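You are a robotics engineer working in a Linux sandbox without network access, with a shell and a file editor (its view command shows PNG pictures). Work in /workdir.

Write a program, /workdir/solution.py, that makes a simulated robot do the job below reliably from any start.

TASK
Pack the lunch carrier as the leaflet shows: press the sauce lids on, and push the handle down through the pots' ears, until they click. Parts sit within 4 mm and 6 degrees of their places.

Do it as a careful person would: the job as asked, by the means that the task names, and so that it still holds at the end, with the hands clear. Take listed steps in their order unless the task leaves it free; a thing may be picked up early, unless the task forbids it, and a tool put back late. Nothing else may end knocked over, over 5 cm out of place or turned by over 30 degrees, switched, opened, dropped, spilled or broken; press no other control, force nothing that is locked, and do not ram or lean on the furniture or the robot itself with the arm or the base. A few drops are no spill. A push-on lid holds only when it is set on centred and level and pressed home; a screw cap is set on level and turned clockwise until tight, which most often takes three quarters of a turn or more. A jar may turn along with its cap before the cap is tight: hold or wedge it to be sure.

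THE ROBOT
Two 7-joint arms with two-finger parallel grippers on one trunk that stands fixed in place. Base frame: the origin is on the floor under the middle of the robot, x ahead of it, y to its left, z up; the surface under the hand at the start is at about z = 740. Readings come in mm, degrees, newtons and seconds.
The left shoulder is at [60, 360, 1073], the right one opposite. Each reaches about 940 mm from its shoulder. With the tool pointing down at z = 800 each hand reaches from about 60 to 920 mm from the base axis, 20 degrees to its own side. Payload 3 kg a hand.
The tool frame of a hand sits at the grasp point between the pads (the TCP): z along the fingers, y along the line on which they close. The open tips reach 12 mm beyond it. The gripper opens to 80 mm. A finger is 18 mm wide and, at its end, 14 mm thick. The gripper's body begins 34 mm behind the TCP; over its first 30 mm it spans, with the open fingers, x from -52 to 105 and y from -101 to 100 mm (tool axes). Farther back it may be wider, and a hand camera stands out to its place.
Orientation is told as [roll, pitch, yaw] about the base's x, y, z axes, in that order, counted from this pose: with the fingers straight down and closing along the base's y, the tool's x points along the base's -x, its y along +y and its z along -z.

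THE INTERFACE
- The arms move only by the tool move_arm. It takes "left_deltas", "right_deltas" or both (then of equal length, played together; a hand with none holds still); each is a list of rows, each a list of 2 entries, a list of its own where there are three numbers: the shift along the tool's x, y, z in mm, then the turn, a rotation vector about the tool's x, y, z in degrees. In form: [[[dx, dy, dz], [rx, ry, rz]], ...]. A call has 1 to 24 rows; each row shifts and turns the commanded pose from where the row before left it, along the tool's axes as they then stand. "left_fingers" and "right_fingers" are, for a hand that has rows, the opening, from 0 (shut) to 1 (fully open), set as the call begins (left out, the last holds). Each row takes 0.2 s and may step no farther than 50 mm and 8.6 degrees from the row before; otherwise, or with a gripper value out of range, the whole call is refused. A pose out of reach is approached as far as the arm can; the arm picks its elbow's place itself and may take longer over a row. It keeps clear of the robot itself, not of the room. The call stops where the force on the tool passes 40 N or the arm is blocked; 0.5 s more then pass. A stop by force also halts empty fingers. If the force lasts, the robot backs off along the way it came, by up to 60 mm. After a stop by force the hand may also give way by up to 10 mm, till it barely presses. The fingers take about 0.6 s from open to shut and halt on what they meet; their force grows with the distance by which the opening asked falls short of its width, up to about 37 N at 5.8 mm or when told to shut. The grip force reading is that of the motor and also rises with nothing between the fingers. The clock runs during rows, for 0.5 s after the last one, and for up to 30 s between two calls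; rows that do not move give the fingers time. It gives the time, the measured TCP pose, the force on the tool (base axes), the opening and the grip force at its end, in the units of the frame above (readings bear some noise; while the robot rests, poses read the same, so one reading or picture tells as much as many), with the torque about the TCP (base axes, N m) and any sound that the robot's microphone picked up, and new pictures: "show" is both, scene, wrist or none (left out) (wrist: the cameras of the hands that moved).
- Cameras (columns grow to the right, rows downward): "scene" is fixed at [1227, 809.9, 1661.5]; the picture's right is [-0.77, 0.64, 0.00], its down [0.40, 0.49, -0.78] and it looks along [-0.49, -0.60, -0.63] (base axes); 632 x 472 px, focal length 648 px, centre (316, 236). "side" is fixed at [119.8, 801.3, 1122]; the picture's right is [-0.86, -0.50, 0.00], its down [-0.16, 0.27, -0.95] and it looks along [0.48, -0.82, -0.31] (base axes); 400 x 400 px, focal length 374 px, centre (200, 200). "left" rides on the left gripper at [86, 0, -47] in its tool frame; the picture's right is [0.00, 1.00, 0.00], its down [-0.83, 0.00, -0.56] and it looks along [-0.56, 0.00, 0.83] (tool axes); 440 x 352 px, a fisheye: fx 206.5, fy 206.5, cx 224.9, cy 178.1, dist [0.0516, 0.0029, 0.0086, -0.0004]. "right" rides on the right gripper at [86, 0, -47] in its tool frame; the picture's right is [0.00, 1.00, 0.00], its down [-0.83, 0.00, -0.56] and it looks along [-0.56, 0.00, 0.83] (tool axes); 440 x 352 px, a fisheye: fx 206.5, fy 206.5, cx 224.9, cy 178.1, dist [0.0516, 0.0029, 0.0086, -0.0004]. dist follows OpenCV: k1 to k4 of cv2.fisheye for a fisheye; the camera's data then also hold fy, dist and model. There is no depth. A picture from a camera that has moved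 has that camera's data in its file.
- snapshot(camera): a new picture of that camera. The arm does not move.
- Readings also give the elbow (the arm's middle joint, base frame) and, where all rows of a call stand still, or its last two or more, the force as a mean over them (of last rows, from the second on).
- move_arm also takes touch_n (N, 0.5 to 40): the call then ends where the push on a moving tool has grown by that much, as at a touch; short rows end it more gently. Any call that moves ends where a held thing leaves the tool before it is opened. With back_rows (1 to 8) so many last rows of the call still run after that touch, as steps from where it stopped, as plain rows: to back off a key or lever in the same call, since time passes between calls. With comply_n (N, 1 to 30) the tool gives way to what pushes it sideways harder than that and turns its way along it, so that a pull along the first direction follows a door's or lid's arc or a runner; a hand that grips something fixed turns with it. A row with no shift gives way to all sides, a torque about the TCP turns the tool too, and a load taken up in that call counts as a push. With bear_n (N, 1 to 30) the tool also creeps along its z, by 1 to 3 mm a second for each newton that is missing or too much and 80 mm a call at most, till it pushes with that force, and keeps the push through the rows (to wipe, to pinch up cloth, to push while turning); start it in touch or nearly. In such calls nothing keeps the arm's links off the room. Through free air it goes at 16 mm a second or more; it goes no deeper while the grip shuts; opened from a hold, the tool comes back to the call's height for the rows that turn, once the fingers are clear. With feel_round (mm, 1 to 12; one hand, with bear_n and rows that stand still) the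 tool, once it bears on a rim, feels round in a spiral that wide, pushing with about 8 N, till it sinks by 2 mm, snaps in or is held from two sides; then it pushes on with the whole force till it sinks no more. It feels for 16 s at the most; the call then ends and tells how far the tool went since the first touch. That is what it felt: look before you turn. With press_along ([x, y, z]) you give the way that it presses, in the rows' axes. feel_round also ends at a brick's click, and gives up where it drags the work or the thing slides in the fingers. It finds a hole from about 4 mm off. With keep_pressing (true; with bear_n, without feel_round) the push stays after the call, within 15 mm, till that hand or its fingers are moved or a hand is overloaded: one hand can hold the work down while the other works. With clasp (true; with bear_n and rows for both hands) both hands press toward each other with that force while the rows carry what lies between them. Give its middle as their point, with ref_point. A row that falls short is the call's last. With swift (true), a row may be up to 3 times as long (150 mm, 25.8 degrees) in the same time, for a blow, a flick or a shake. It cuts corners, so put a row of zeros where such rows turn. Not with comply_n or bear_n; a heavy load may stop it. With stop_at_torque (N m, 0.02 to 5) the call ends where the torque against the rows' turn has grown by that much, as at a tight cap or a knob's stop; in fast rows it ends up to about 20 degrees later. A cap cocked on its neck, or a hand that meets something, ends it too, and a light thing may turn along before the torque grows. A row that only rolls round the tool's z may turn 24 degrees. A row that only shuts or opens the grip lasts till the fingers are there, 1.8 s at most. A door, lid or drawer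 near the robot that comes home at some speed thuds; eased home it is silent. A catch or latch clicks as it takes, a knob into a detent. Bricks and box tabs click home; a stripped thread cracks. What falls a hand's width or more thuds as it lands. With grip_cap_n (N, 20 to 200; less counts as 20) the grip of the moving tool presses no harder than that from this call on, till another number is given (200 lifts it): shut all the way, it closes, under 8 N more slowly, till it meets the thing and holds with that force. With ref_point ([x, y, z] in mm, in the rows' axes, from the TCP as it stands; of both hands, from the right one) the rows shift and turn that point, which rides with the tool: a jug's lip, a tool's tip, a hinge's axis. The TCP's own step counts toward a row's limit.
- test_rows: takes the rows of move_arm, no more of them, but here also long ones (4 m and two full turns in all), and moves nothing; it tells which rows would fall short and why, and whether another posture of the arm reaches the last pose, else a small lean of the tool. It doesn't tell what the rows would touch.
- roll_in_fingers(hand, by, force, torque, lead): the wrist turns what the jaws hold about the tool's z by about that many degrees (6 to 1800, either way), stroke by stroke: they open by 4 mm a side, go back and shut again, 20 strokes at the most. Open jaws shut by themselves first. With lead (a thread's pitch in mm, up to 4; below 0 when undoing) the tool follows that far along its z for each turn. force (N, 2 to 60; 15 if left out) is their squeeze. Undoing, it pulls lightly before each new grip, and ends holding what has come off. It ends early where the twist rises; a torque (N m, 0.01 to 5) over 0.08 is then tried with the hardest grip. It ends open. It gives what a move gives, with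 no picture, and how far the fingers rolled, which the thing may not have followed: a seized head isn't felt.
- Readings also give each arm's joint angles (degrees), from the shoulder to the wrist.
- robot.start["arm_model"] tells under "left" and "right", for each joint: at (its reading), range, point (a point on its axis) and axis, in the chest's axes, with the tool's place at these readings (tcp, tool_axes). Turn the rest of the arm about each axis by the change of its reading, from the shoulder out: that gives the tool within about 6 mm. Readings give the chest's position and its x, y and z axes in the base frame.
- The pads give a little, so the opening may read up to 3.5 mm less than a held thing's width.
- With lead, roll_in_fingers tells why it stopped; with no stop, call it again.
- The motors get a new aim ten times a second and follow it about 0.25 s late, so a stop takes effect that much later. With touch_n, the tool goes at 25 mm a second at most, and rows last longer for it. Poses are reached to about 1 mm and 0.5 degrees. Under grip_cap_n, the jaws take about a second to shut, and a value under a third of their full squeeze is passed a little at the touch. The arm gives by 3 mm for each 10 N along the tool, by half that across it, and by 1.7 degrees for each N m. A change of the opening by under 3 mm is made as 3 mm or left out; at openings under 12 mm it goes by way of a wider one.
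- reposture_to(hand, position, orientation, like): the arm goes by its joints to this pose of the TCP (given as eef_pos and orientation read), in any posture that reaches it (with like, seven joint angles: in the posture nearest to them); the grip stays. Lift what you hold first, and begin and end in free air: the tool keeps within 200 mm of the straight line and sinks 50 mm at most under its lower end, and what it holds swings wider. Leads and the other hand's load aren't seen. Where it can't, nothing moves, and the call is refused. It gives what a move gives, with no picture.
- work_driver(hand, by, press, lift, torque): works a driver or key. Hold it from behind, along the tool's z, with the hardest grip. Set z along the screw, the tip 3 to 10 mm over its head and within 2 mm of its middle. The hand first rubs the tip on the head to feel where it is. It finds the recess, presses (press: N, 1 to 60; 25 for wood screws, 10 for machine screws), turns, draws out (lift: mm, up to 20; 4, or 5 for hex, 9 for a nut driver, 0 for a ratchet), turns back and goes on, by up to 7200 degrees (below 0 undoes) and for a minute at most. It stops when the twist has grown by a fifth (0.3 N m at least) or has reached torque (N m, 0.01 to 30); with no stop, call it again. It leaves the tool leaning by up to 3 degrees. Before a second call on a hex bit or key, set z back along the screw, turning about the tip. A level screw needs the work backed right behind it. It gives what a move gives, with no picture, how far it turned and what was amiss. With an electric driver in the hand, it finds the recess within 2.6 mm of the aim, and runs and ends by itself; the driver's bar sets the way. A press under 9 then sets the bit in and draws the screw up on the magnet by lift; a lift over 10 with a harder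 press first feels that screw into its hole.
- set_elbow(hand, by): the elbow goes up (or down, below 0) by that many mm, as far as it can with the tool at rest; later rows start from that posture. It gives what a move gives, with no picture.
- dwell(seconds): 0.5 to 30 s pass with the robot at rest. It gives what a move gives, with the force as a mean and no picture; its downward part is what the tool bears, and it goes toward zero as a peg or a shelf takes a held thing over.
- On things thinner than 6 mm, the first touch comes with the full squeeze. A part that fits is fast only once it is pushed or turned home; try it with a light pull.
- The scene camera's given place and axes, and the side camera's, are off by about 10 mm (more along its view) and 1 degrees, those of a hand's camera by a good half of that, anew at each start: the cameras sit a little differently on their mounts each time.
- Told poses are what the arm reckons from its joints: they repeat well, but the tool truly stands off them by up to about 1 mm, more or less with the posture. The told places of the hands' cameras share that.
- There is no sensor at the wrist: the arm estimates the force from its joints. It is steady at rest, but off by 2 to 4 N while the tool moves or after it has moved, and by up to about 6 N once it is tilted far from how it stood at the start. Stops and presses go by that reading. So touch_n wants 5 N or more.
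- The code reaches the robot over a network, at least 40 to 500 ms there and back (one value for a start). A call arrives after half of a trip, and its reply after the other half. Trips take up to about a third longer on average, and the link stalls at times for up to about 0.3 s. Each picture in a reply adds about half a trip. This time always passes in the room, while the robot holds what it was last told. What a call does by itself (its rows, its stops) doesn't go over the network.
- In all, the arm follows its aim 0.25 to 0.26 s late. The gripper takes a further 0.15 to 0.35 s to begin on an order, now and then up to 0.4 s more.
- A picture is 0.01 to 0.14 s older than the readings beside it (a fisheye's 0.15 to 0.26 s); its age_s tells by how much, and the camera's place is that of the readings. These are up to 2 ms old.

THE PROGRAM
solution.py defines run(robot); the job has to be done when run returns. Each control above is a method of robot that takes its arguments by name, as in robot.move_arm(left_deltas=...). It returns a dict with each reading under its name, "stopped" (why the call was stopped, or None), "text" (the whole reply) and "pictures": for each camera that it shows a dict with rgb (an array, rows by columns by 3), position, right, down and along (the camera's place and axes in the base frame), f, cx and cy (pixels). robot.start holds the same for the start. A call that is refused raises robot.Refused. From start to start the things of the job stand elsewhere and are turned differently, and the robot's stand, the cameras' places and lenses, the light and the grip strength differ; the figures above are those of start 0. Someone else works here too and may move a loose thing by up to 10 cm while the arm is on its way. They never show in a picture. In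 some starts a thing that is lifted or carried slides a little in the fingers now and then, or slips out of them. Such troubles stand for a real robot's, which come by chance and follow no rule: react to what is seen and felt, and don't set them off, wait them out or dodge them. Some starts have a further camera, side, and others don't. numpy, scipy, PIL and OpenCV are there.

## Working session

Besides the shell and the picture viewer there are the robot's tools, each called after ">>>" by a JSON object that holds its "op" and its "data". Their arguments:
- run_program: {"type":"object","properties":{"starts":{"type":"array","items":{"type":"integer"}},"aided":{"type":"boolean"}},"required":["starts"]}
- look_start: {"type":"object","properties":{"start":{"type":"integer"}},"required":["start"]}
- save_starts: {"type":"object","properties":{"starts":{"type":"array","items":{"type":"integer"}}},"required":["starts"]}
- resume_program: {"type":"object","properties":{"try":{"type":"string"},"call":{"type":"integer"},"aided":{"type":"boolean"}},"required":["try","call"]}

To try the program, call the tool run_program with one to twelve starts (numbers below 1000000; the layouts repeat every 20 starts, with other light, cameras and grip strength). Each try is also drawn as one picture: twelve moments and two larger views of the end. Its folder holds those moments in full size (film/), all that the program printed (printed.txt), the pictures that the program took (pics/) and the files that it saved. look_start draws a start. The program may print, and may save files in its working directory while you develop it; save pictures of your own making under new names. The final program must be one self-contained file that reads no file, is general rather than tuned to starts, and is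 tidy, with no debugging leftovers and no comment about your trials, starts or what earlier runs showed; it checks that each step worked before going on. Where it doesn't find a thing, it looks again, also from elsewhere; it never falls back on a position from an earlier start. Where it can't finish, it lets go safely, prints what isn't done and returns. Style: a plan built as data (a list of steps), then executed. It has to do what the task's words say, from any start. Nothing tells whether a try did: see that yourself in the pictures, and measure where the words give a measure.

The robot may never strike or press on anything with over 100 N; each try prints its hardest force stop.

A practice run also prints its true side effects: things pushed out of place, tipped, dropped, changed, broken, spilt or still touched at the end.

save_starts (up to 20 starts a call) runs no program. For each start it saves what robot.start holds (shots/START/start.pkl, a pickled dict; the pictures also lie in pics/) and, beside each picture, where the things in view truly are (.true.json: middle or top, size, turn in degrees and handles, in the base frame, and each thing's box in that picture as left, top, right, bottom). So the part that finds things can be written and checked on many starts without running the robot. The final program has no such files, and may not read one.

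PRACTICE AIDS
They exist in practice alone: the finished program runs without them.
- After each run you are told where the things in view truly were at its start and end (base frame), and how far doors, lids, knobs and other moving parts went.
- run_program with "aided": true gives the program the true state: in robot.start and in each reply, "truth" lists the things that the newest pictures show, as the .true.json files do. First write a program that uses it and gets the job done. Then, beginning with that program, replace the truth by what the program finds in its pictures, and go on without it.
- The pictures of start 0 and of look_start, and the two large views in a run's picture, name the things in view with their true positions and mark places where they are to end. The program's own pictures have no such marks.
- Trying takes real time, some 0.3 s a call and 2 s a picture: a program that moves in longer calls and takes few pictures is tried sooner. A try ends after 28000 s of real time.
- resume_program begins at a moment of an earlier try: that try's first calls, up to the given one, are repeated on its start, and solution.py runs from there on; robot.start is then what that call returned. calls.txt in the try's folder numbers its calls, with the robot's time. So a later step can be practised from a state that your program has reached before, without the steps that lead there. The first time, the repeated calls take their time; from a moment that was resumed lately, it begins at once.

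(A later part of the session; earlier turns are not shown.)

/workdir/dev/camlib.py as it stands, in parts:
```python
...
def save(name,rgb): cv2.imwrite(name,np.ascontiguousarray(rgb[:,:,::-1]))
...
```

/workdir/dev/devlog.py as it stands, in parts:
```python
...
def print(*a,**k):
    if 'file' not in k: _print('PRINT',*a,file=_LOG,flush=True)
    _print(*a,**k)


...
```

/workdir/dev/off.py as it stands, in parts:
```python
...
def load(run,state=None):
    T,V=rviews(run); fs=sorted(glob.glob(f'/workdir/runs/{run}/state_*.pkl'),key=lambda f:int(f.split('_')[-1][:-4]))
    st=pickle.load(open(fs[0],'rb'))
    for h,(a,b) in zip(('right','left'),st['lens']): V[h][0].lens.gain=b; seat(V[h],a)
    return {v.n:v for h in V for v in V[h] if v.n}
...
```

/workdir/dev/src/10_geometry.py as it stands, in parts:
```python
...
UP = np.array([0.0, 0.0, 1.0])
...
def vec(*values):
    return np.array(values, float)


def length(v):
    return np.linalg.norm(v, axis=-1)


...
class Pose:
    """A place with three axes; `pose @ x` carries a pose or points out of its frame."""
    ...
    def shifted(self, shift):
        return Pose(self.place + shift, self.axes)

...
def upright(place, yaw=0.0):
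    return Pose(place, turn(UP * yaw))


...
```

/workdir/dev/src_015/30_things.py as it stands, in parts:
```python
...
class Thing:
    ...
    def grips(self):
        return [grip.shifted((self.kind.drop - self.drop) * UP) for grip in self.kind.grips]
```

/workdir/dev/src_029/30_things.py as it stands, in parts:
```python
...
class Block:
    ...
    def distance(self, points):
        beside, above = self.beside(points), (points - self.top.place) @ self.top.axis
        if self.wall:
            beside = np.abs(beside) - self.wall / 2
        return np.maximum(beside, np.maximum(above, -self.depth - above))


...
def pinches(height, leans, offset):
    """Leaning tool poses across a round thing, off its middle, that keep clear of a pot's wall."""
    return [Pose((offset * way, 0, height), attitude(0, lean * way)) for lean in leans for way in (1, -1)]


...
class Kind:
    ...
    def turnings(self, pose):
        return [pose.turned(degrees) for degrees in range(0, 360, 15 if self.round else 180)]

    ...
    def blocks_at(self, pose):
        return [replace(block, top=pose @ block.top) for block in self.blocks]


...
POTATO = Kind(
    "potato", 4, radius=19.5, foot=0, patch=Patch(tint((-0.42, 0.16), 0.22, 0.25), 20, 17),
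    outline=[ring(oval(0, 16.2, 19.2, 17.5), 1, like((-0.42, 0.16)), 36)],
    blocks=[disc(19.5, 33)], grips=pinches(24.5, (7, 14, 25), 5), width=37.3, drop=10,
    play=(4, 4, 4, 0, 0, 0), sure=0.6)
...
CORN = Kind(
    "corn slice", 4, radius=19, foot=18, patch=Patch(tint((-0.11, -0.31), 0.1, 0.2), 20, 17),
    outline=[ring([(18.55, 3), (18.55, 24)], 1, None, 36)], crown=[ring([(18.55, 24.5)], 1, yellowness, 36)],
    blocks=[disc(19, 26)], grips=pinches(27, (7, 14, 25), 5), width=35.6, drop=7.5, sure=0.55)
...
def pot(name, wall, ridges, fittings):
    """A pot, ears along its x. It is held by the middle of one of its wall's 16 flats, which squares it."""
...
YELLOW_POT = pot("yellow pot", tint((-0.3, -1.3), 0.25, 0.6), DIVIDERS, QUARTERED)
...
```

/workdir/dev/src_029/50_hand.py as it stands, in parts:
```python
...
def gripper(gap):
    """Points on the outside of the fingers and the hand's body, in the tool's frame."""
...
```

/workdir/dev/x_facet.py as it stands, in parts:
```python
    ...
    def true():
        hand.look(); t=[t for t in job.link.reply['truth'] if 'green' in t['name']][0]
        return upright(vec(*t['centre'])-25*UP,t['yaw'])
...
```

View /workdir/v/a.png

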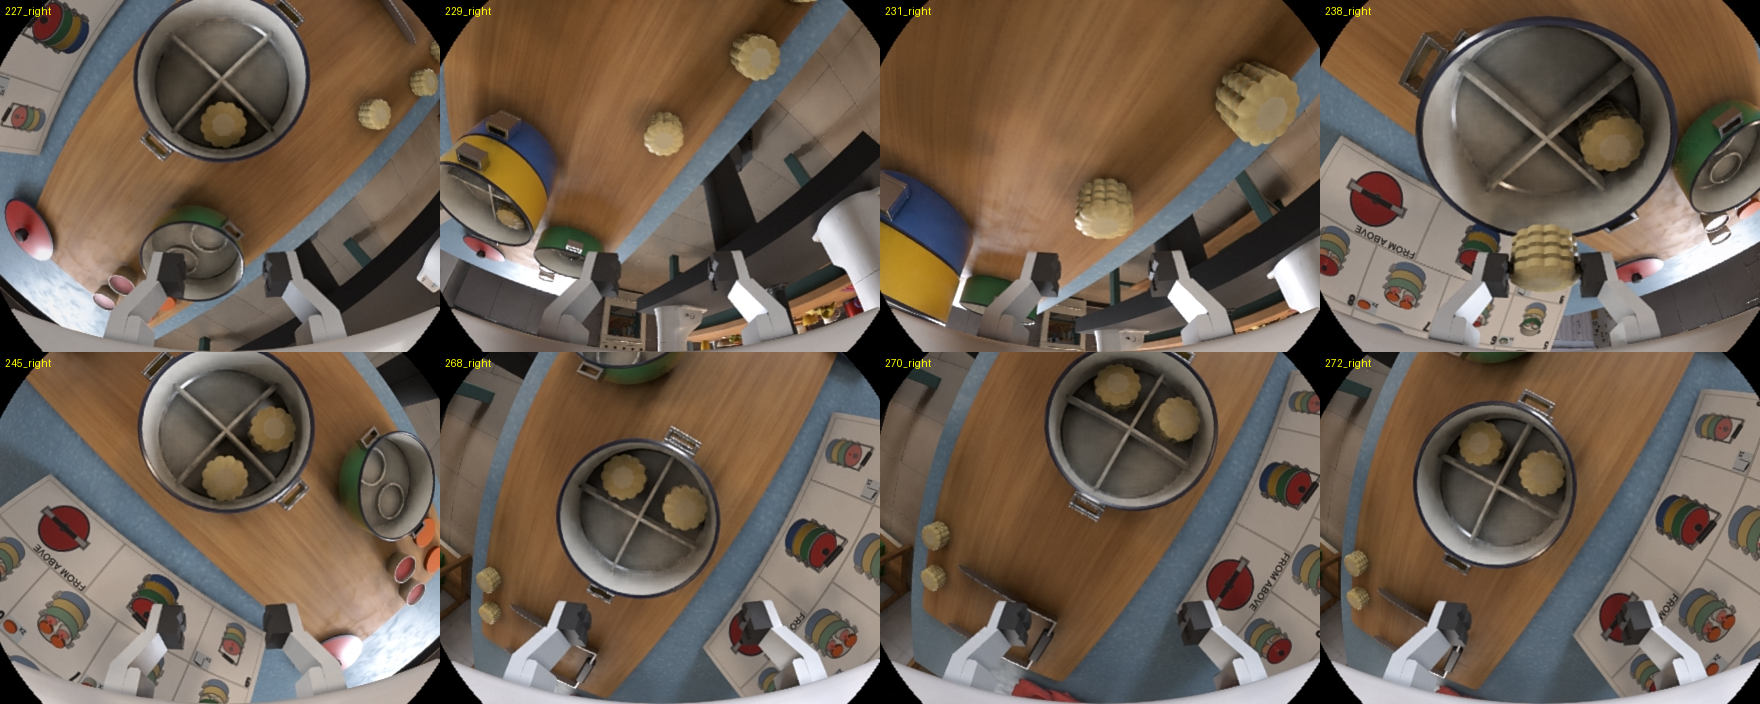

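```bash
cd /workdir; cat > dev/x_nu.py <<'E'
import sys,glob,re,numpy as np,collections
S=collections.defaultdict(list); N=[]
for run in sorted(sum((glob.glob(f'/workdir/runs/{a}*') for a in sys.argv[1:]),[])):
    try: L=open(run+'/log.txt').read().split('\n')
    except: continue
    tilt=None;first=False
    for i,l in enumerate(L):
        m=re.match(r'TOOK True (.*?)\[.*\]y.*?t([\d.]+) \| true-est \[(.*?)\] tilt (\d+)',l)
        if m: kind=m[1]; tilt=float(m[4]); first=True; hold=None
        m=re.match(r'HOLD (.*?) slide.*true-est \[(.*?)\] tilt',l)
        if m and tilt is not None: hold=np.array(m[2].split(),float)
        m=re.match(r'CHECK (.*?) err \[(.*?)\].*true-est \[(.*?)\] tilt',l)
        if m and first and hold is not None and m[1] in('corn slice','potato','sauce cup','sauce lid'):
            first=False; S[m[1],tilt>3].append((np.linalg.norm(hold[:2]),np.linalg.norm(np.array(m[2].split(),float)[:2])))
        if l.startswith('TAG nudge'):
            before=[x for x in L[:i] if x.startswith('CHECK')][-1]
            nxt=next(x for x in L[i+1:] if x.startswith(('NUDGED','PRINT')))
            after=next((x for x in L[i+1:] if x.startswith('CHECK')),'')
            g=lambda x:np.linalg.norm(np.array(re.search(r'err \[(.*?)\]',x)[1].split(),float)) if x else -1
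            N.append(f"{run[14:]} {l[10:].split('[')[0]} {g(before):.1f} -> {g(after):.1f} {nxt[-50:]}")
for k,v in sorted(S.items()): v=np.array(v); print(k,len(v),'hold rms %.2f max %.1f; err rms %.2f max %.1f >2.5: %d'%(np.sqrt((v[:,0]**2).mean()),v[:,0].max(),np.sqrt((v[:,1]**2).mean()),v[:,1].max(),(v[:,1]>2.5).sum()))
print('\n'.join(N))
E
python3 dev/x_nu.py 025 026 027 028 029
```

```text
('corn slice', False) 222 hold rms 0.84 max 2.3; err rms 0.94 max 3.2 >2.5: 1
('corn slice', True) 8 hold rms 0.65 max 1.0; err rms 1.48 max 2.1 >2.5: 0
('potato', False) 218 hold rms 1.20 max 2.7; err rms 1.29 max 5.4 >2.5: 7
('potato', True) 18 hold rms 1.63 max 3.3; err rms 2.19 max 6.3 >2.5: 3
('sauce cup', False) 91 hold rms 0.83 max 2.2; err rms 0.98 max 2.3 >2.5: 0
('sauce cup', True) 17 hold rms 1.11 max 2.5; err rms 0.96 max 1.8 >2.5: 0
('sauce lid', False) 108 hold rms 0.93 max 2.2; err rms 1.27 max 4.6 >2.5: 6
025_start506 right cost 97 potato 2.9 -> 1.5 NUDGED
025_start506 right cost 6 red lid 3.4 -> 1.3 NUDGED
025_start509 right cost 112 potato 2.9 -> 1.4 NUDGED
025_start514 right cost 125 potato 5.4 -> 0.8 NUDGED
025_start514 left cost 2 yellow pot 1.7 -> 0.9 NUDGED
026_start601 right cost 7 red lid 2.1 -> 0.4 NUDGED
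026_start603 right cost 7 red lid 1.8 -> 1.8 NUDGED
026_start603 right cost 3 red lid 1.8 -> 1.1 NUDGED
026_start605 right cost 1 yellow pot 1.7 -> 0.2 NUDGED
026_start607 right cost 100 potato 6.8 -> 4.6  stop); the commanded pose is now the measured one
026_start607 left cost 101 potato 4.6 -> 0.3 NUDGED
026_start608 right cost 1 yellow pot 36.1 -> 1.1 NUDGED
026_start613 right cost 124 potato 2.8 -> 0.5 NUDGED
026_start613 right cost 1 green pot 2.2 -> 0.6 NUDGED
026_start617 right cost 129 potato 8.4 -> 1.7 NUDGED
026_start619 right cost 37 corn slice 37.5 -> 1.0 NUDGED
026_start619 right cost 1 green pot 2.1 -> 0.8 NUDGED
026_start619 right cost 2 red lid 2.1 -> 1.0 NUDGED
027_start700 right cost 134 potato 2.7 -> 0.2 NUDGED
027_start704 right cost 6 red lid 2.1 -> 0.9 NUDGED
027_start707 right cost 2 yellow pot 1.8 -> 0.7 NUDGED
027_start717 right cost 104 potato 4.4 -> 0.1 NUDGED
027_start719 right cost 57 potato 76.0 -> 3.0 NUDGED
027_start719 right cost 109 potato 3.0 -> 0.6 NUDGED
028_start800 right cost 123 potato 3.3 -> 0.9 NUDGED
028_start800 right cost 65 sauce lid 4.6 -> 2.4 NUDGED
028_start801 right cost 103 potato 2.5 -> 0.9 NUDGED
028_start801 right cost 2 green pot 2.7 -> 0.8 NUDGED
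028_start810 right cost 1 green pot 1.6 -> 0.2 NUDGED
028_start811 right cost 106 corn slice 3.2 -> 3.9 ngers met something on their way to the corn slice
029_start907 right cost 2 green pot 1.6 -> 0.5 NUDGED
029_start911 right cost 102 potato 2.6 -> 0.8 NUDGED
029_start911 right cost 1 yellow pot 2.2 -> 0.4 NUDGED
029_start911 right cost 2 red lid 2.0 -> 0.1 NUDGED
029_start915 right cost 103 potato 2.8 -> 0.4 NUDGED
029_start915 right cost 2 yellow pot 1.8 -> 0.6 NUDGED
029_start919 right cost 1 green pot 2.2 -> 0.5 NUDGED
```

```bash
cd /workdir; for r in 028_start811 029_start911 027_start711; do echo $r; grep -v '^   #' runs/$r/log.txt | grep -i "corn" | grep "TAG take\|TOOK\|HOLD\|CHECK" | head -9 | sed 's/  */ /g' | cut -c1-170; done; sed -n 338,352p runs/028_start811/log.txt | cut -c1-190
```

```text
028_start811
TAG take right cost 28 corn slice[ 577.1 -355.8 748. ]y-0.0t0.0 pick [ 575.8 -360.6 775. ]rpy[-0. -7. 75.] put [ 617. -177.3 824.6]rpy[ 0. -7. 135.]
TOOK True corn slice[ 577. -356.2 747.9]y75.0t0.0 | true-est [ 0. 1.2 25.1] tilt 0
HOLD corn slice slide 0.0 agree 0.66 used False | true-est [-0.7 0.5 -0.1] tilt 0
CHECK corn slice err [-0.8 0.2 0. ]y-0.0t0.0 agree 0.91 shift [ 0.1 -0.3] | true-est [-0.8 0.5 0.4] tilt 0
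TAG take right cost 32 corn slice[ 489.6 -326.6 748.1]y-0.0t0.0 pick [ 492.1 -330.9 775.1]rpy[ 0. -7. 120.] put [ 664.5 -177.8 824.5]rpy[ 0. -7. 44.]
TOOK True corn slice[ 489.5 -326.1 748. ]y120.0t0.0 | true-est [-1.5 1.1 25. ] tilt 0
HOLD corn slice slide 0.0 agree 0.69 used False | true-est [ 1.6 0.7 -0.2] tilt 0
CHECK corn slice err [ 0.1 -3.2 0. ]y-0.0t0.0 agree 0.84 shift [-0.3 -0.4] | true-est [-0.2 1.2 0.5] tilt 0
CHECK corn slice err [ 0.3 -3.9 -0.1]y0.0t2.1 agree 0.86 shift [-0.4 -0.2] | true-est [-0.8 0. 0.7] tilt 0
029_start911
TAG take right cost 28 corn slice[ 576.5 -354.6 748. ]y0.0t0.0 pick [ 575.2 -359.4 775. ]rpy[ 0. -7. 75.] put [ 618.1 -175.8 824.6]rpy[ 0. -7. 135.]
TOOK True corn slice[ 576.5 -355.2 748. ]y75.0t0.0 | true-est [ 0.5 0.2 25. ] tilt 0
HOLD corn slice slide 0.0 agree 0.59 used False | true-est [ 0.2 -0.1 -0. ] tilt 0
CHECK corn slice err [ 0.5 0.5 -0. ]y-0.0t0.0 agree 0.90 shift [-0.5 0.1] | true-est [-0.2 0.1 0.4] tilt 0
TAG take right cost 33 corn slice[ 488.8 -325.5 748.1]y-0.0t0.0 pick [ 491.3 -329.9 775.1]rpy[ -0. -7. 120.] put [ 665.2 -175.9 824.6]rpy[ 0. -7. 45.]
TOOK True corn slice[ 488.5 -324.9 748. ]y120.0t0.0 | true-est [-0.5 -0.1 24. ] tilt 0
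HOLD corn slice slide 0.0 agree 0.73 used False | true-est [0.4 0.7 0.5] tilt 1
CHECK corn slice err [ 0.5 -0.6 0. ]y-0.0t0.0 agree 0.86 shift [-0.6 0. ] | true-est [-0.1 -0.5 0.5] tilt 0
TAG take right cost 35 corn slice[ 471.2 -511.1 748. ]y-0.0t0.0 pick [ 476.2 -511.1 775. ]rpy[-0. 7. -0.] put [ 618.8 -223.1 824.6]rpy[ 0. 7. 46.]
027_start711
TAG take right cost 28 corn slice[ 488. -325.5 747.9]y0.0t0.0 pick [ 483.6 -328. 774.9]rpy[ 0. -7. 30.] put [ 617.6 -176.5 824.6]rpy[ 0. -7. 135.]
TOOK True corn slice[ 488.1 -325.2 748. ]y30.0t0.0 | true-est [-0.1 -0.8 25. ] tilt 0
HOLD corn slice slide 0.0 agree 0.53 used False | true-est [-0.1 -0.6 -0.2] tilt 0
CHECK corn slice err [-0.4 -0. 0. ]y0.0t0.0 agree 0.89 shift [0.1 0.4] | true-est [ 0.3 -0.7 0.4] tilt 0
TAG take right cost 32 corn slice[ 576.5 -354.7 748. ]y0.0t0.0 pick [ 573. -358.2 775. ]rpy[ 0. -7. 45.] put [ 664.2 -176.5 824.5]rpy[ 0. -7. 45.]
TOOK True corn slice[ 576.1 -355.4 748. ]y45.0t0.0 | true-est [ 0.9 -0.6 25. ] tilt 0
HOLD corn slice slide 0.0 agree 0.79 used False | true-est [ 0.6 -0.5 0. ] tilt 0
CHECK corn slice err [-0.1 -0.6 0. ]y0.0t0.0 agree 0.89 shift [-0.1 0.4] | true-est [-0.1 0. 0.5] tilt 0
TAG take right cost 34 corn slice[ 461.1 -432.8 748. ]y0.0t0.0 pick [ 461.1 -427.8 775. ]rpy[-0. 7. 90.] put [ 617.3 -223.7 824.5]rpy[ 0. 7. 45.]
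STATE 215
TAG take right cost 32 corn slice[ 489.6 -326.6  748.1]y-0.0t0.0 pick [ 492.1 -330.9  775.1]rpy[  0.  -7. 120.] put [ 664.5 -177.8  824.5]rpy[ 0. -7. 44.]
   #216 r t455 n9  {'fingers': 0.58} [491.8, -330.4, 905.4] [-0.1, -7.0, 120.1] F [0.3, -0.4, 0.8] g 47.2 0.1
   #217 r t456 n1  {'show': 'wrist'} [492.0, -330.3, 905.3] [0.0, -6.9, 120.0] F [0.1, -0.4, 0.8] g 47.2 0.1
   #218 r t458 n6   [493.7, -334.6, 814.3] [-0.1, -6.9, 120.1] F [-1.2, -0.8, 1.4] g 47.2 0.1
   #219 r t459 n1  {'show': 'wrist'} [493.6, -334.8, 814.4] [0.0, -6.9, 120.0] F [-1.2, -0.8, 1.5] g 47.2 0.1
   #220 r t460 n2  {'touch_n': 10} [492.8, -331.9, 794.7] [-0.1, -6.9, 120.0] F [-0.1, -1.4, 2.0] g 47.2 0.1
   #221 r t462 n7  {'touch_n': 7} [491.6, -330.0, 774.9] [0.0, -6.9, 120.1] F [-1.1, -1.1, 2.0] g 47.2 0.2
   #222 r t465 n5  {'grip_cap_n': 20.0, 'fingers': 0.0} [491.7, -330.1, 775.0] [0.0, -6.9, 120.1] F [-1.0, -1.0, 1.9] g 35.6 18.6
   #223 r t467 n6   [491.2, -330.3, 800.2] [0.0, -6.9, 120.1] F [-0.5, -1.4, -1.4] g 35.6 18.7
TOOK True corn slice[ 489.5 -326.1  748. ]y120.0t0.0 | true-est [-1.5  1.1 25. ] tilt 0
TAG set corn slice
   #224 r t472 n21   [665.3, -177.5, 884.1] [0.3, -6.8, 44.4] F [0.2, -0.3, 1.2] g 35.6 18.4
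   #225 r t473 n1  {'show': 'wrist'} [665.3, -177.9, 884.1] [0.3, -6.8, 44.4] F [0.3, -0.3, 1.1] g 35.6 18.3
HOLD corn slice slide 0.0 agree 0.69 used False | true-est [ 1.6  0.7 -0.2] tilt 0
```

```bash
cd /workdir/dev; cat > /tmp/g1.py <<'E'
import sys; sys.path.insert(0,'/workdir/dev')
from off import *
def scan(kind,pot,grips,highers,gap,neigh=True):
    P=upright(vec(640,-200,793),90); blocks=pot.blocks_at(P)
    if neigh:
        for x,y in ((-27,27),(27,-27),(-27,-27)): blocks+=kind.blocks_at(P@Pose((x,y,4.5)))
    rows=[]
    for dy in range(-6,7,2):
        row=''
        for dx in range(-6,7,2):
            c=vec(27+dx,27+dy,4.5)
            if length(c[:2])+kind.radius-1>62.5 or length(vec(dx,dy))>7.5: row+='    .'; continue
            pose=P@Pose(c); best=np.inf
            tools=[p@g.shifted(h*UP) for g in grips for h in highers for p in kind.turnings(pose)]
            pts=np.array([t@gripper(gap) for t in tools])
            room=np.min([b.distance(pts).min(-1) for b in blocks],0)
            row+='%5.1f'%room.max()
        rows.append(row)
    return rows
def show(*cols):
    for r in zip(*cols): print('  |'.join(r))
    print()
for kind in (CORN,POTATO):
    sh=kind.drop-3.5; z=kind.grips[0].place[2]
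    show(*[scan(kind,YELLOW_POT,kind.grips,(sh,),kind.width+m) for m in (6,9,11)])
    G=[g for lean in (7,14,20) for g in pinches(z+9*np.sin(np.radians(lean))-12*(1-np.cos(np.radians(lean)))-1,(lean,),3.5+12*np.sin(np.radians(lean)))]
    show(*[scan(kind,YELLOW_POT,G,(sh,sh+1.5),kind.width+m) for m in (6,9,11)])
E
python3 /tmp/g1.py
```

```text
    . -0.3  0.5  0.5  0.5  0.5    .  |    . -0.3  0.5  0.5  0.5  0.5    .  |    . -0.3  0.5  0.5  0.5 -0.2    .
 -0.3  0.5  0.5  0.5  0.5  0.5 -0.2  | -0.3  0.5  0.5  0.5  0.5  0.5 -0.1  | -0.3  0.8  0.5  0.5  0.5 -0.0 -0.1
  0.5  0.5  0.5  0.5  0.5  0.5  0.2  |  0.5  0.5  0.5  0.5  0.5  0.5 -0.7  |  0.5  0.5  0.5  0.5  0.5  0.1 -1.0
  0.5  0.5  0.5  0.5  0.5  0.5 -0.1  |  0.5  0.5  0.5  0.5  0.5  0.5 -1.1  |  0.5  0.5  0.5  0.5  0.5  0.1 -0.4
  0.5  0.5  0.5  0.5  0.5  0.5 -0.2  |  0.5  0.5  0.5  0.5  0.5  0.5  0.0  |  0.5  0.5  0.5  0.5  0.5  0.1  0.5
  0.5  0.5  0.5  0.5  0.5  0.5    .  |  0.5  0.5  0.5  0.5  0.5  0.5    .  | -0.2 -0.0  0.1  0.1  0.1  0.5    .
    . -0.2  0.2 -0.1 -0.2    .    .  |    . -0.1 -0.7 -1.1  0.0    .    .  |    . -0.1 -1.0 -0.4  0.5    .    .

    .  0.7  1.3  2.0  2.0  2.0    .  |    .  0.2  1.3  2.0  2.0  2.0    .  |    .  0.2  1.4  2.0  2.0  1.4    .
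  0.7  1.8  2.0  2.0  2.0  2.0  1.4  |  0.2  1.7  2.0  2.0  2.0  2.0  0.3  |  0.2  1.6  2.0  2.0  2.0  1.4 -0.4
  1.3  2.0  2.0  2.0  2.0  2.0  1.5  |  1.3  2.0  2.0  2.0  2.0  2.0  0.6  |  1.4  2.0  2.0  2.0  2.0  1.4 -0.1
  2.0  2.0  2.0  2.0  2.0  2.0  1.1  |  2.0  2.0  2.0  2.0  2.0  1.9  0.1  |  2.0  2.0  2.0  2.0  2.0  1.3 -0.4
  2.0  2.0  2.0  2.0  2.0  2.0  0.9  |  2.0  2.0  2.0  2.0  2.0  1.9  0.0  |  2.0  2.0  2.0  2.0  2.0  1.3  1.0
  2.0  2.0  2.0  2.0  2.0  2.0    .  |  2.0  2.0  2.0  1.9  1.9  1.7    .  |  1.4  1.4  1.4  1.3  1.3  1.1    .
    .  1.4  1.5  1.1  0.9    .    .  |    .  0.3  0.6  0.1  0.0    .    .  |    . -0.4 -0.1 -0.4  1.0    .    .

    . -0.8 -0.3  0.5  0.5  0.5    .  |    . -0.8 -0.3  0.5  0.5 -0.0    .  |    . -1.2 -0.3  0.5  0.5 -0.3    .
 -0.8 -0.3  0.5  0.5  0.5  0.5 -0.4  | -0.8 -0.3  0.5  0.5  0.5  0.1 -1.0  | -1.2  0.0  0.5  0.5  0.5 -0.3 -1.2
 -0.3  0.5  0.5  0.5  0.5  0.5 -0.3  | -0.3  0.5  0.5  0.5  0.5  0.2 -1.1  | -0.3  0.5  0.5  0.5  0.5 -0.3 -0.9
  0.5  0.5  0.5  0.5  0.5  0.5 -0.7  |  0.5  0.5  0.5  0.5  0.5  0.2 -0.5  |  0.5  0.5  0.5  0.5  0.5 -0.3  0.5
  0.5  0.5  0.5  0.5  0.5  0.5 -0.6  |  0.5  0.5  0.5  0.5  0.5  0.2  0.5  |  0.5  0.5  0.5  0.5  0.5  0.5  0.7
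  0.5  0.5  0.5  0.5  0.5  0.5    .  | -0.0  0.1  0.2  0.2  0.2  0.5    .  | -0.3 -0.3 -0.3 -0.3  0.5  0.5    .
    . -0.4 -0.3 -0.7 -0.6    .    .  |    . -0.9 -1.0 -0.5  0.5    .    .  |    . -1.2 -0.9  0.5  0.5    .    .

    .  0.4 -0.5  1.0  2.0  2.0    .  |    . -0.6 -0.4  1.2  1.9  1.5    .  |    . -1.2 -0.3  1.1  1.5  1.0    .
  0.4  0.2  0.9  2.0  2.0  2.0  0.8  | -0.6 -0.5  0.9  2.0  2.0  1.5 -0.3  | -0.9 -0.5  1.0  2.0  2.0  0.8 -1.0
 -0.1  0.9  2.0  2.0  2.0  2.0  0.7  | -0.4  0.9  2.0  2.0  2.0  1.5 -0.3  | -0.3  1.0  2.0  2.0  2.0  0.8 -0.9
  1.0  2.0  2.0  2.0  2.0  2.0  0.6  |  1.2  2.0  2.0  2.0  2.0  1.4 -0.4  |  1.1  2.0  2.0  2.0  2.0  0.9  0.5
  2.0  2.0  2.0  2.0  2.0  2.0  0.4  |  1.9  2.0  2.0  2.0  2.0  1.4  0.9  |  1.5  2.0  2.0  2.0  2.0  0.8  1.9
  2.0  2.0  2.0  2.0  2.0  2.0    .  |  1.5  1.5  1.5  1.4  1.4  1.2    .  |  1.0  0.8  0.8  0.9  0.8  1.9    .
    .  0.8  0.7  0.6  0.4    .    .  |    . -0.3 -0.3 -0.4  0.9    .    .  |    . -1.0 -0.9  0.5  1.9    .    .
```

```bash
cd /workdir; grep -n -B7 -A4 "stops so far: 1" runs/029_start933/log.txt | head -14 | cut -c1-260; echo; grep -h -B4 "PRINT.*met something on their way to the sauce lid" runs/02[5-9]*/log.txt | cut -c1-230 | head -40; cat runs/030_start1001/printed.txt runs/030_start1009/printed.txt runs/030_start1006/printed.txt | cut -c1-200
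```

```text
512-   #329 r t698 n15   [480.4, -518.9, 1039.9] [0.0, 0.0, -0.2] F [-2.2, 0.6, 0.2] g 0.0 21.0
513-   #330 l t702 n13  {'fingers': 0.76} [467.9, 274.7, 891.1] [0.1, 0.4, -75.3] F [-0.8, -0.6, 0.3] g 60.4 0.1
514-   #331 l t703 n1  {'show': 'wrist'} [467.9, 275.0, 891.2] [0.1, 0.3, -75.2] F [-0.7, -0.7, 0.3] g 60.4 0.0
515-   #332 l t705 n6   [466.8, 275.0, 800.6] [0.1, 0.0, -75.1] F [-0.8, -0.7, 0.8] g 60.4 0.0
516-   #333 l t706 n1  {'show': 'wrist'} [466.8, 275.1, 800.8] [0.1, 0.0, -75.1] F [-0.5, -0.4, 0.6] g 60.4 0.1
517-   #334 l t708 n6  {'touch_n': 10} [467.9, 275.3, 778.4] [0.0, -1.1, -75.1] F [-0.9, -0.7, 0.9] g 60.4 0.1
518-   #335 l t710 n7  {'touch_n': 7} [468.2, 274.8, 760.0] [0.3, -1.2, -75.2] F [-1.4, -1.9, 4.3] g 60.0 0.0
519:   #336 l t711 n5  {'grip_cap_n': 20.0, 'fingers': 0.0} [468.9, 274.8, 760.5] [0.2, -1.2, -75.2] F [-0.8, 0.1, 0.9] g 55.1 0.1 stops so far: 1, the hardest at 40 N stopped in row 1 (left hand): the force on the tool passed its limit at 40 N (the readings a
520-PRINT a lid pressed onto each sauce cup: the fingers missed the sauce lid
521:   #337 l t713 n5  {'fingers': 0.76} [468.8, 274.8, 760.3] [0.2, -1.2, -75.2] F [-1.5, 0.1, 0.7] g 61.2 0.0 stops so far: 1, the hardest at 40 N
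522:   #338 l t715 n7   [468.1, 276.0, 805.6] [0.2, -1.2, -75.2] F [-0.7, -1.2, -0.2] g 61.2 0.0 stops so far: 1, the hardest at 40 N
523-TAG survey sauce lid
524:   #339 l t719 n13   [479.3, 519.5, 1040.2] [0.2, -0.1, -0.1] F [-0.4, -1.2, 0.1] g 61.2 0.0 stops so far: 1, the hardest at 40 N
525:   #340 r t722 n14  {'fingers': 1.0} [620.3, -138.6, 1009.1] [-0.1, 14.9, -0.2] F [-1.6, 0.1, 2.0] g 80.2 0.0 stops so far: 1, the hardest at 40 N

a corn slice into each quarter of the yellow pot: the fingers missed the corn slice
a lid pressed onto each sauce cup: the fingers met something on their way to the sauce lid
The lunch carrier is packed.
a lid pressed onto each sauce cup: the fingers met something on their way to the sauce lid
The lunch carrier is packed.
a corn slice into each quarter of the yellow pot: the fingers missed the corn slice
a lid pressed onto each sauce cup: the fingers missed the sauce lid
The lunch carrier is packed.
```

```bash
cd /workdir; for s in 1001 1009 1006; do ls runs/030_start$s/pics | grep png | sort -n | sed 's/.png//;s/_right/r/;s/_left/l/' | tail -48 | tr '\n' ' '; echo; done; python3 - <<'E'
import json,glob
for s in (1,9,6):
    d=json.load(open(sorted(glob.glob(f'/workdir/shots/{s}/pics/*scene*.true.json'))[0]))
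    T=d if isinstance(d,list) else d.get('things',d)
    print(s,[(t['centre'],t['tilt']) for t in T if 'cup lid' in t['name']])
E
```

```text
276r 278r 284r 292r 294r 296r 302r 310r 312r 314r 320r 328r 338r 342l 344l 350l 358l 360l 362l 368l 376l 378l 380l 387r 389r 391r 395l 397l 399l 401l 403l 415l 417l 423l 430l 439l 441l 452l 454l 461l 468l 476l 478l 485l 492l 495r 497r 503r 
225r 227r 230r 236r 244r 246r 248r 255r 262r 264r 266r 273r 280r 282r 284r 291r 298r 302l 304l 311l 319l 321l 323l 329l 337l 339l 341l 348l 355l 363l 365l 373r 375r 377r 380l 382l 384l 387l 389l 395l 402l 411l 413l 419l 426l 430r 432r 438r 
209r 211r 213r 220r 227r 230r 232r 238r 246r 248r 250r 257r 264r 266r 268r 275r 282r 285r 287r 293r 301r 303r 305r 311r 319r 321r 323r 330r 337r 347l 349l 357r 359r 361r 365l 367l 369l 371l 373l 379l 387l 395l 397l 404l 411l 415r 417r 424r 
1 [([447.0, 331.0, 749.0], 11), ([629.0, 331.0, 752.0], 17)]
9 [([454.0, 397.0, 749.0], 10), ([475.0, 259.0, 752.0], 0)]
6 [([485.0, 235.0, 752.0], 0), ([485.0, 160.0, 752.0], 0)]
```

```bash
cd /workdir; python3 - <<'E'
from PIL import Image, ImageDraw
names=[(1001,'378_left'),(1001,'380_left'),(1001,'401_left'),(1001,'403_left'),(1009,'363_left'),(1009,'365_left'),(1009,'387_left'),(1009,'389_left'),(1006,'347_left'),(1006,'349_left'),(1006,'371_left'),(1006,'373_left')]
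W=Image.new('RGB',(440*4,352*3))
for i,(s,n) in enumerate(names):
    im=Image.open(f'runs/030_start{s}/pics/{n}.png').convert('RGB'); ImageDraw.Draw(im).text((5,5),f'{s} {n}',fill=(255,255,0)); W.paste(im,(440*(i%4),352*(i//4)))
W.save('v/a.png')
E
```

```text
(no output)
```

View /workdir/v/a.png

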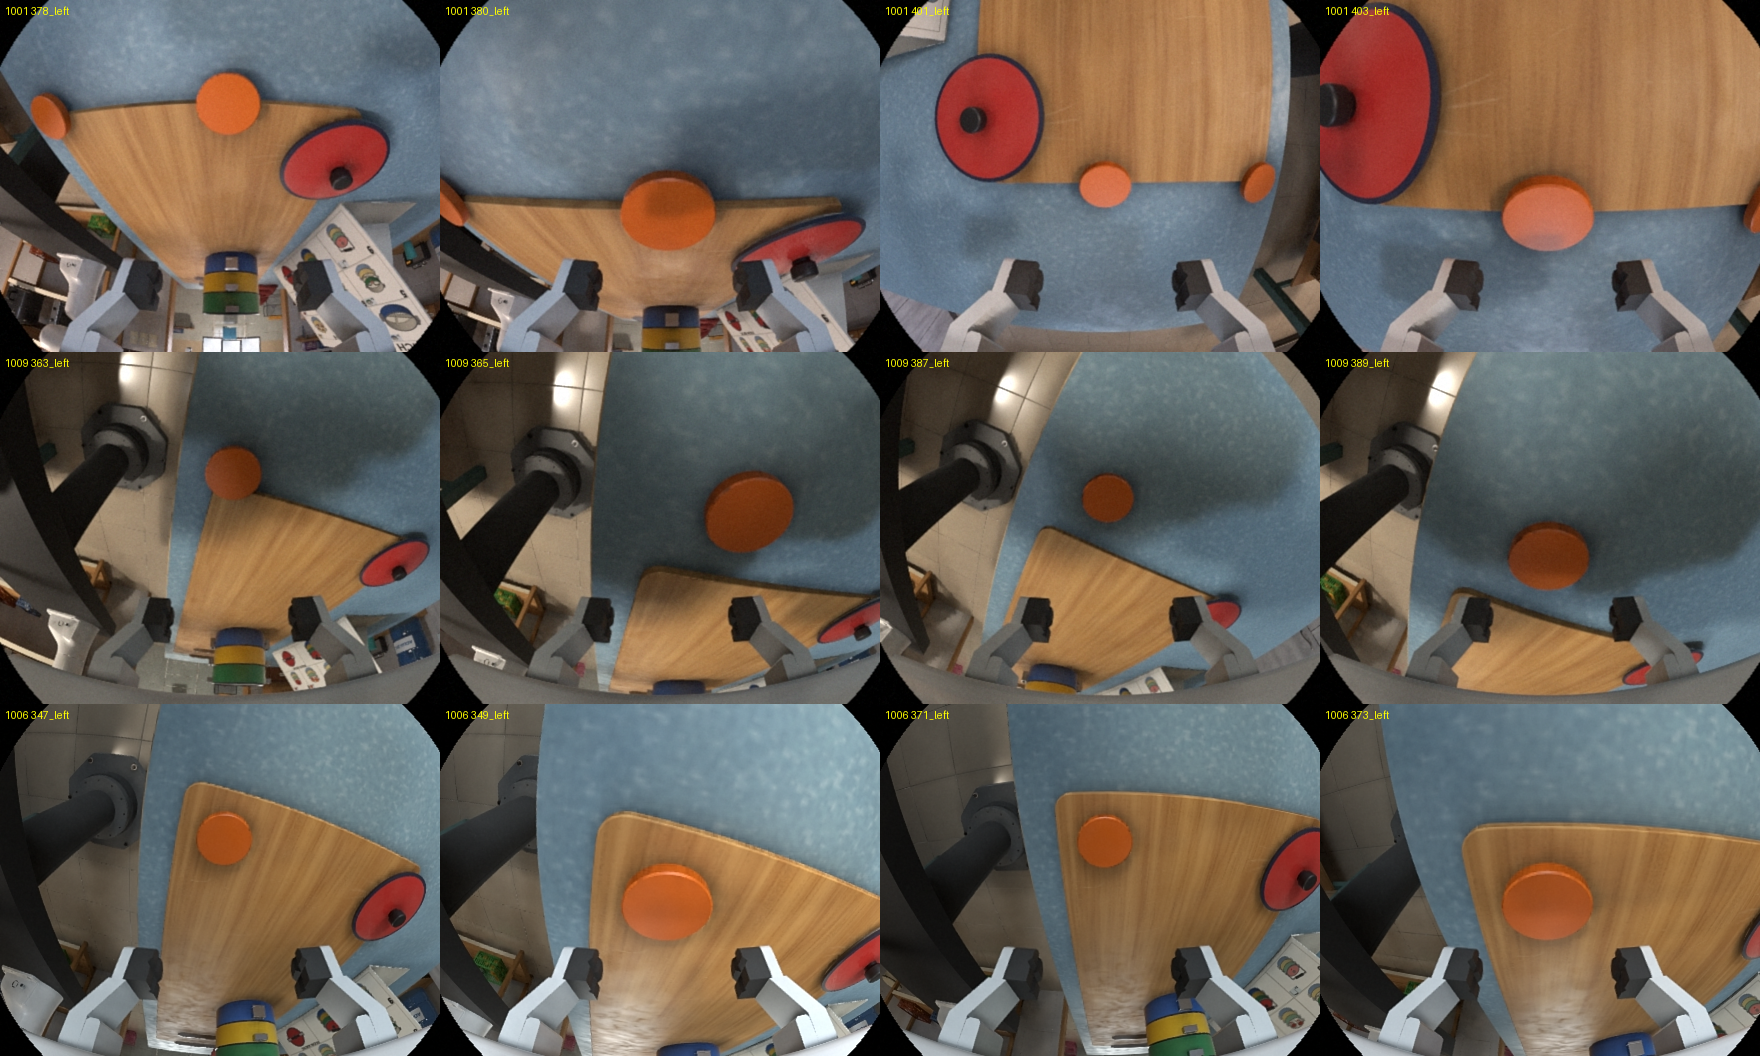

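```bash
cd /workdir; for s in 1001 1006; do ls runs/030_start$s/pics | grep png | sort -n | sed 's/.png//;s/_right/r/;s/_left/l/' | sed -n 36,72p | tr '\n' ' '; echo; done; grep -h "^PRINT" runs/02[7-9]*/log.txt | sed 's/^PRINT [^:]*: //' | cut -c1-90 | sed 's/row [0-9]*/row N/' | sort | uniq -c | sort -rn; cat runs/030*/printed.txt | sed 's/^[^:]*: //' | cut -c1-90 | sed 's/row [0-9]*/row N/' | sort | uniq -c | sort -rn
```

```text
120r 122r 125r 138r 140r 142r 144r 157r 159r 162r 164r 176r 178r 185r 193r 195r 197r 204r 211r 214r 216r 222r 230r 232r 234r 242r 244r 246r 250l 252l 254l 257r 259r 266r 273r 276r 278r 
128r 130r 137r 145r 147r 149r 156r 164r 166r 168r 176r 179r 181r 184l 186l 189l 192r 194r 201r 209r 211r 213r 220r 227r 230r 232r 238r 246r 248r 250r 257r 264r 266r 268r 275r 282r 285r 
     35 PRINT The lunch carrier is packed.
      9 the right hand did not arrive: stopped in row N (right hand): the held thing left the tool
      9 the right hand did not arrive: out of reach
      5 the left hand did not arrive: stopped in row N (left hand): the held thing left the tool; 
      4 the right hand did not arrive: stopped in row N (right hand): the held thing left the too
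      4 the fingers missed the potato
      2 the yellow pot can't be made out from near
      2 the fingers missed the corn slice
      1 the sauce lid did not click
      1 the green pot does not go down to its place
      1 the fingers missed the sauce lid
      1 the fingers missed the sauce cup
      1 the fingers missed the green pot
      1 the fingers met something on their way to the potato
      1 the fingers met something on their way to the corn slice
      1 the corn slice can't be made out from near
      1 a sauce cup into each ring of the green pot; a lid pressed onto each sauce cup; the red li
     12 The lunch carrier is packed.
     11 the corn slice sits 4 mm and 0 degrees off its place
      7 the corn slice sits 5 mm and 0 degrees off its place
      3 the fingers missed the corn slice
      2 the left hand did not arrive: stopped in row N (left hand): the held thing left the tool; 
      2 the fingers met something on their way to the sauce lid
      1 the right hand did not arrive: stopped in row N (right hand): the held thing left the tool
      1 the right hand did not arrive: stopped in row N (right hand): the held thing left the too
      1 the right hand did not arrive: out of reach
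      1 the left hand did not arrive: stopped in row N (left hand): the held thing left the tool;
      1 the fingers missed the sauce lid
      1 the fingers missed the potato
      1 the fingers met something on their way to the corn slice
```

```bash
cd /workdir; python3 - <<'E'
from PIL import Image, ImageDraw
names=[(1001,'232_right'),(1001,'234_right'),(1001,'257_right'),(1001,'259_right'),(1006,'166_right'),(1006,'168_right'),(1006,'192_right'),(1006,'194_right')]
W=Image.new('RGB',(440*4,352*2))
for i,(s,n) in enumerate(names):
    im=Image.open(f'runs/030_start{s}/pics/{n}.png').convert('RGB'); ImageDraw.Draw(im).text((5,5),f'{s} {n}',fill=(255,255,0)); W.paste(im,(440*(i%4),352*(i//4)))
W.save('v/a.png')
E
grep -h -B3 "PRINT.*out of reach" runs/02[7-9]*/log.txt | cut -c1-200 | head -48; grep -l "PRINT.*out of reach" runs/02[7-9]*/log.txt
```

```text
   #110 r t265 n13  {'fingers': 0.6} [708.4, -340.2, 900.6] [-0.1, 39.7, 30.1] F [-1.0, 0.3, 0.7] g 48.3 0.0 J [ 12  57  -9  55  -9 104 -25]
   #111 r t266 n1  {'show': 'wrist'} [708.4, -340.2, 900.3] [0.0, 39.7, 30.1] F [-1.1, 0.4, 0.9] g 48.3 0.1 J [ 12  57  -9  55  -9 104 -25]
   #112 r t269 n7   [727.8, -332.6, 822.0] [0.0, 39.6, 30.1] F [-0.6, 0.2, 0.8] g 48.3 0.0 J [  9  83  -7  19  -9 115 -25] right hand out of reach, approached as far as the arm can: row 6 (row 6: the 
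PRINT a potato into each quarter of the blue pot: the right hand did not arrive: out of reach
--
   #129 r t311 n12  {'fingers': 0.6} [708.7, -342.8, 900.6] [-0.2, 40.1, 30.1] F [-1.3, -0.1, 0.2] g 48.6 0.0 J [  9  57  -5  54 -12 105 -24]
   #130 r t312 n1  {'show': 'wrist'} [708.5, -343.0, 900.5] [-0.1, 40.0, 30.0] F [-0.8, 0.4, 0.3] g 48.6 0.0 J [  9  57  -5  54 -12 105 -24]
   #131 r t315 n7   [728.1, -331.9, 821.3] [-0.1, 40.0, 30.0] F [-0.7, -0.5, 0.8] g 48.6 0.0 J [  9  80  -5  24 -11 113 -24] right hand out of reach, approached as far as the arm can: row 6 (row 6: th
PRINT a potato into each quarter of the blue pot: the right hand did not arrive: out of reach
--
   #164 r t393 n12  {'fingers': 0.6} [708.6, -343.6, 899.5] [0.0, 40.2, 29.8] F [-0.6, 0.3, 1.0] g 47.9 0.2 J [  5  57   2  54 -17 106 -22]
   #165 r t394 n1  {'show': 'wrist'} [708.5, -344.0, 899.8] [-0.1, 40.1, 29.8] F [-0.7, 0.3, 1.0] g 47.9 0.0 J [  5  57   2  54 -17 106 -22]
   #166 r t396 n7   [727.3, -331.4, 820.7] [-0.1, 40.1, 29.8] F [0.7, -1.0, -0.9] g 47.9 0.1 J [  8  80   0  25 -16 112 -23] right hand out of reach, approached as far as the arm can: row 6 (row 6: th
PRINT a potato into each quarter of the blue pot: the right hand did not arrive: out of reach
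--
   #215 r t515 n12  {'fingers': 0.6} [707.5, -344.3, 899.4] [-0.2, 40.1, 30.1] F [-2.0, -0.4, 1.2] g 48.3 0.0 J [ -1  58  14  54 -25 107 -18]
   #216 r t516 n1  {'show': 'wrist'} [707.5, -344.1, 899.6] [-0.2, 40.1, 30.1] F [-1.7, -0.6, 1.0] g 48.3 0.0 J [  0  58  14  55 -25 107 -18]
   #217 r t518 n7   [727.4, -332.5, 821.9] [-0.1, 40.0, 30.0] F [-0.5, -0.7, 0.4] g 48.3 0.0 J [  5  77   8  30 -22 111 -21] right hand out of reach, approached as far as the arm can: row 6 (row 6: th
PRINT a potato into each quarter of the blue pot: the right hand did not arrive: out of reach
--
   #266 r t634 n12  {'fingers': 0.6} [708.4, -343.9, 900.5] [0.2, 40.1, 30.2] F [-1.9, -0.5, -0.5] g 47.9 0.1 J [ -4  59  20  53 -29 109 -17]
   #267 r t635 n1  {'show': 'wrist'} [708.3, -344.0, 900.5] [0.1, 40.1, 30.1] F [-2.0, -0.5, -0.4] g 47.9 0.1 J [ -4  59  20  53 -29 109 -17]
   #268 r t638 n7   [728.1, -331.3, 822.0] [0.0, 39.9, 30.1] F [-1.8, -0.5, 0.6] g 47.9 0.1 J [  6  79   8  26 -22 112 -22] right hand out of reach, approached as far as the arm can: row 6 (row 6: the
PRINT a potato into each quarter of the blue pot: the right hand did not arrive: out of reach
--
   #317 r t754 n12  {'fingers': 0.6} [708.5, -344.2, 899.9] [0.0, 39.9, 29.8] F [-1.1, -1.0, 1.3] g 47.9 0.1 J [ -6  60  24  53 -32 109 -15]
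   #318 r t755 n1  {'show': 'wrist'} [708.5, -344.1, 900.3] [0.0, 39.9, 29.8] F [-0.9, -1.0, 1.2] g 47.9 0.1 J [ -6  60  24  53 -32 109 -15]
   #319 r t758 n7   [728.1, -331.5, 822.7] [0.1, 39.9, 30.3] F [-0.5, -1.0, 0.3] g 47.9 0.1 J [  3  79  16  26 -29 113 -21] right hand out of reach, approached as far as the arm can: row 6 (row 6: the
PRINT a potato into each quarter of the blue pot: the right hand did not arrive: out of reach
--
   #368 r t875 n12  {'fingers': 0.6} [707.5, -344.1, 899.8] [-0.1, 40.2, 29.7] F [-1.6, -0.8, 0.0] g 47.9 0.1 J [ -5  60  23  53 -32 109 -16]
   #369 r t877 n1  {'show': 'wrist'} [708.5, -343.4, 900.2] [-0.1, 40.2, 29.7] F [-2.1, -0.6, 0.0] g 47.9 0.0 J [ -5  60  23  53 -32 110 -16]
   #370 r t879 n7   [727.3, -329.8, 822.4] [0.0, 40.0, 30.2] F [-0.4, -0.5, 1.8] g 47.9 0.1 J [  5  80  12  24 -27 114 -22] right hand out of reach, approached as far as the arm can: row 6 (row 6: the
PRINT a potato into each quarter of the blue pot: the right hand did not arrive: out of reach
--
   #419 r t995 n12  {'fingers': 0.6} [708.6, -344.3, 900.5] [-0.1, 39.9, 30.1] F [-0.5, 0.2, 1.3] g 48.6 0.0 J [ -2  58  16  54 -26 108 -18]
   #420 r t996 n1  {'show': 'wrist'} [708.2, -344.3, 900.7] [-0.1, 39.9, 30.0] F [0.0, 0.1, 1.1] g 48.6 0.1 J [ -2  58  16  54 -26 108 -18]
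   #421 r t999 n7   [727.6, -331.7, 822.6] [-0.1, 40.0, 30.0] F [-0.3, -0.2, 1.2] g 48.6 0.1 J [  5  80  12  25 -26 113 -22] right hand out of reach, approached as far as the arm can: row 6 (row 6: th
PRINT a potato into each quarter of the blue pot: the right hand did not arrive: out of reach
--
   #470 r t1116 n12  {'fingers': 0.6} [708.7, -344.2, 899.9] [-0.3, 40.0, 29.6] F [-1.5, -0.9, 1.3] g 47.9 0.0 J [ -5  59  22  53 -31 109 -16]
   #471 r t1117 n1  {'show': 'wrist'} [708.8, -344.2, 900.2] [-0.3, 39.9, 29.6] F [-1.7, -0.5, 0.9] g 47.9 0.1 J [ -5  59  22  53 -31 109 -16]
   #472 r t1119 n7   [727.9, -330.6, 822.2] [-0.4, 40.0, 30.0] F [0.8, -0.1, 0.6] g 47.9 0.1 J [  4  80  17  24 -31 114 -21] right hand out of reach, approached as far as the arm can: row 6 (row 6: th
PRINT a potato into each quarter of the blue pot: the right hand did not arrive: out of reach
runs/028_start833/log.txt
```

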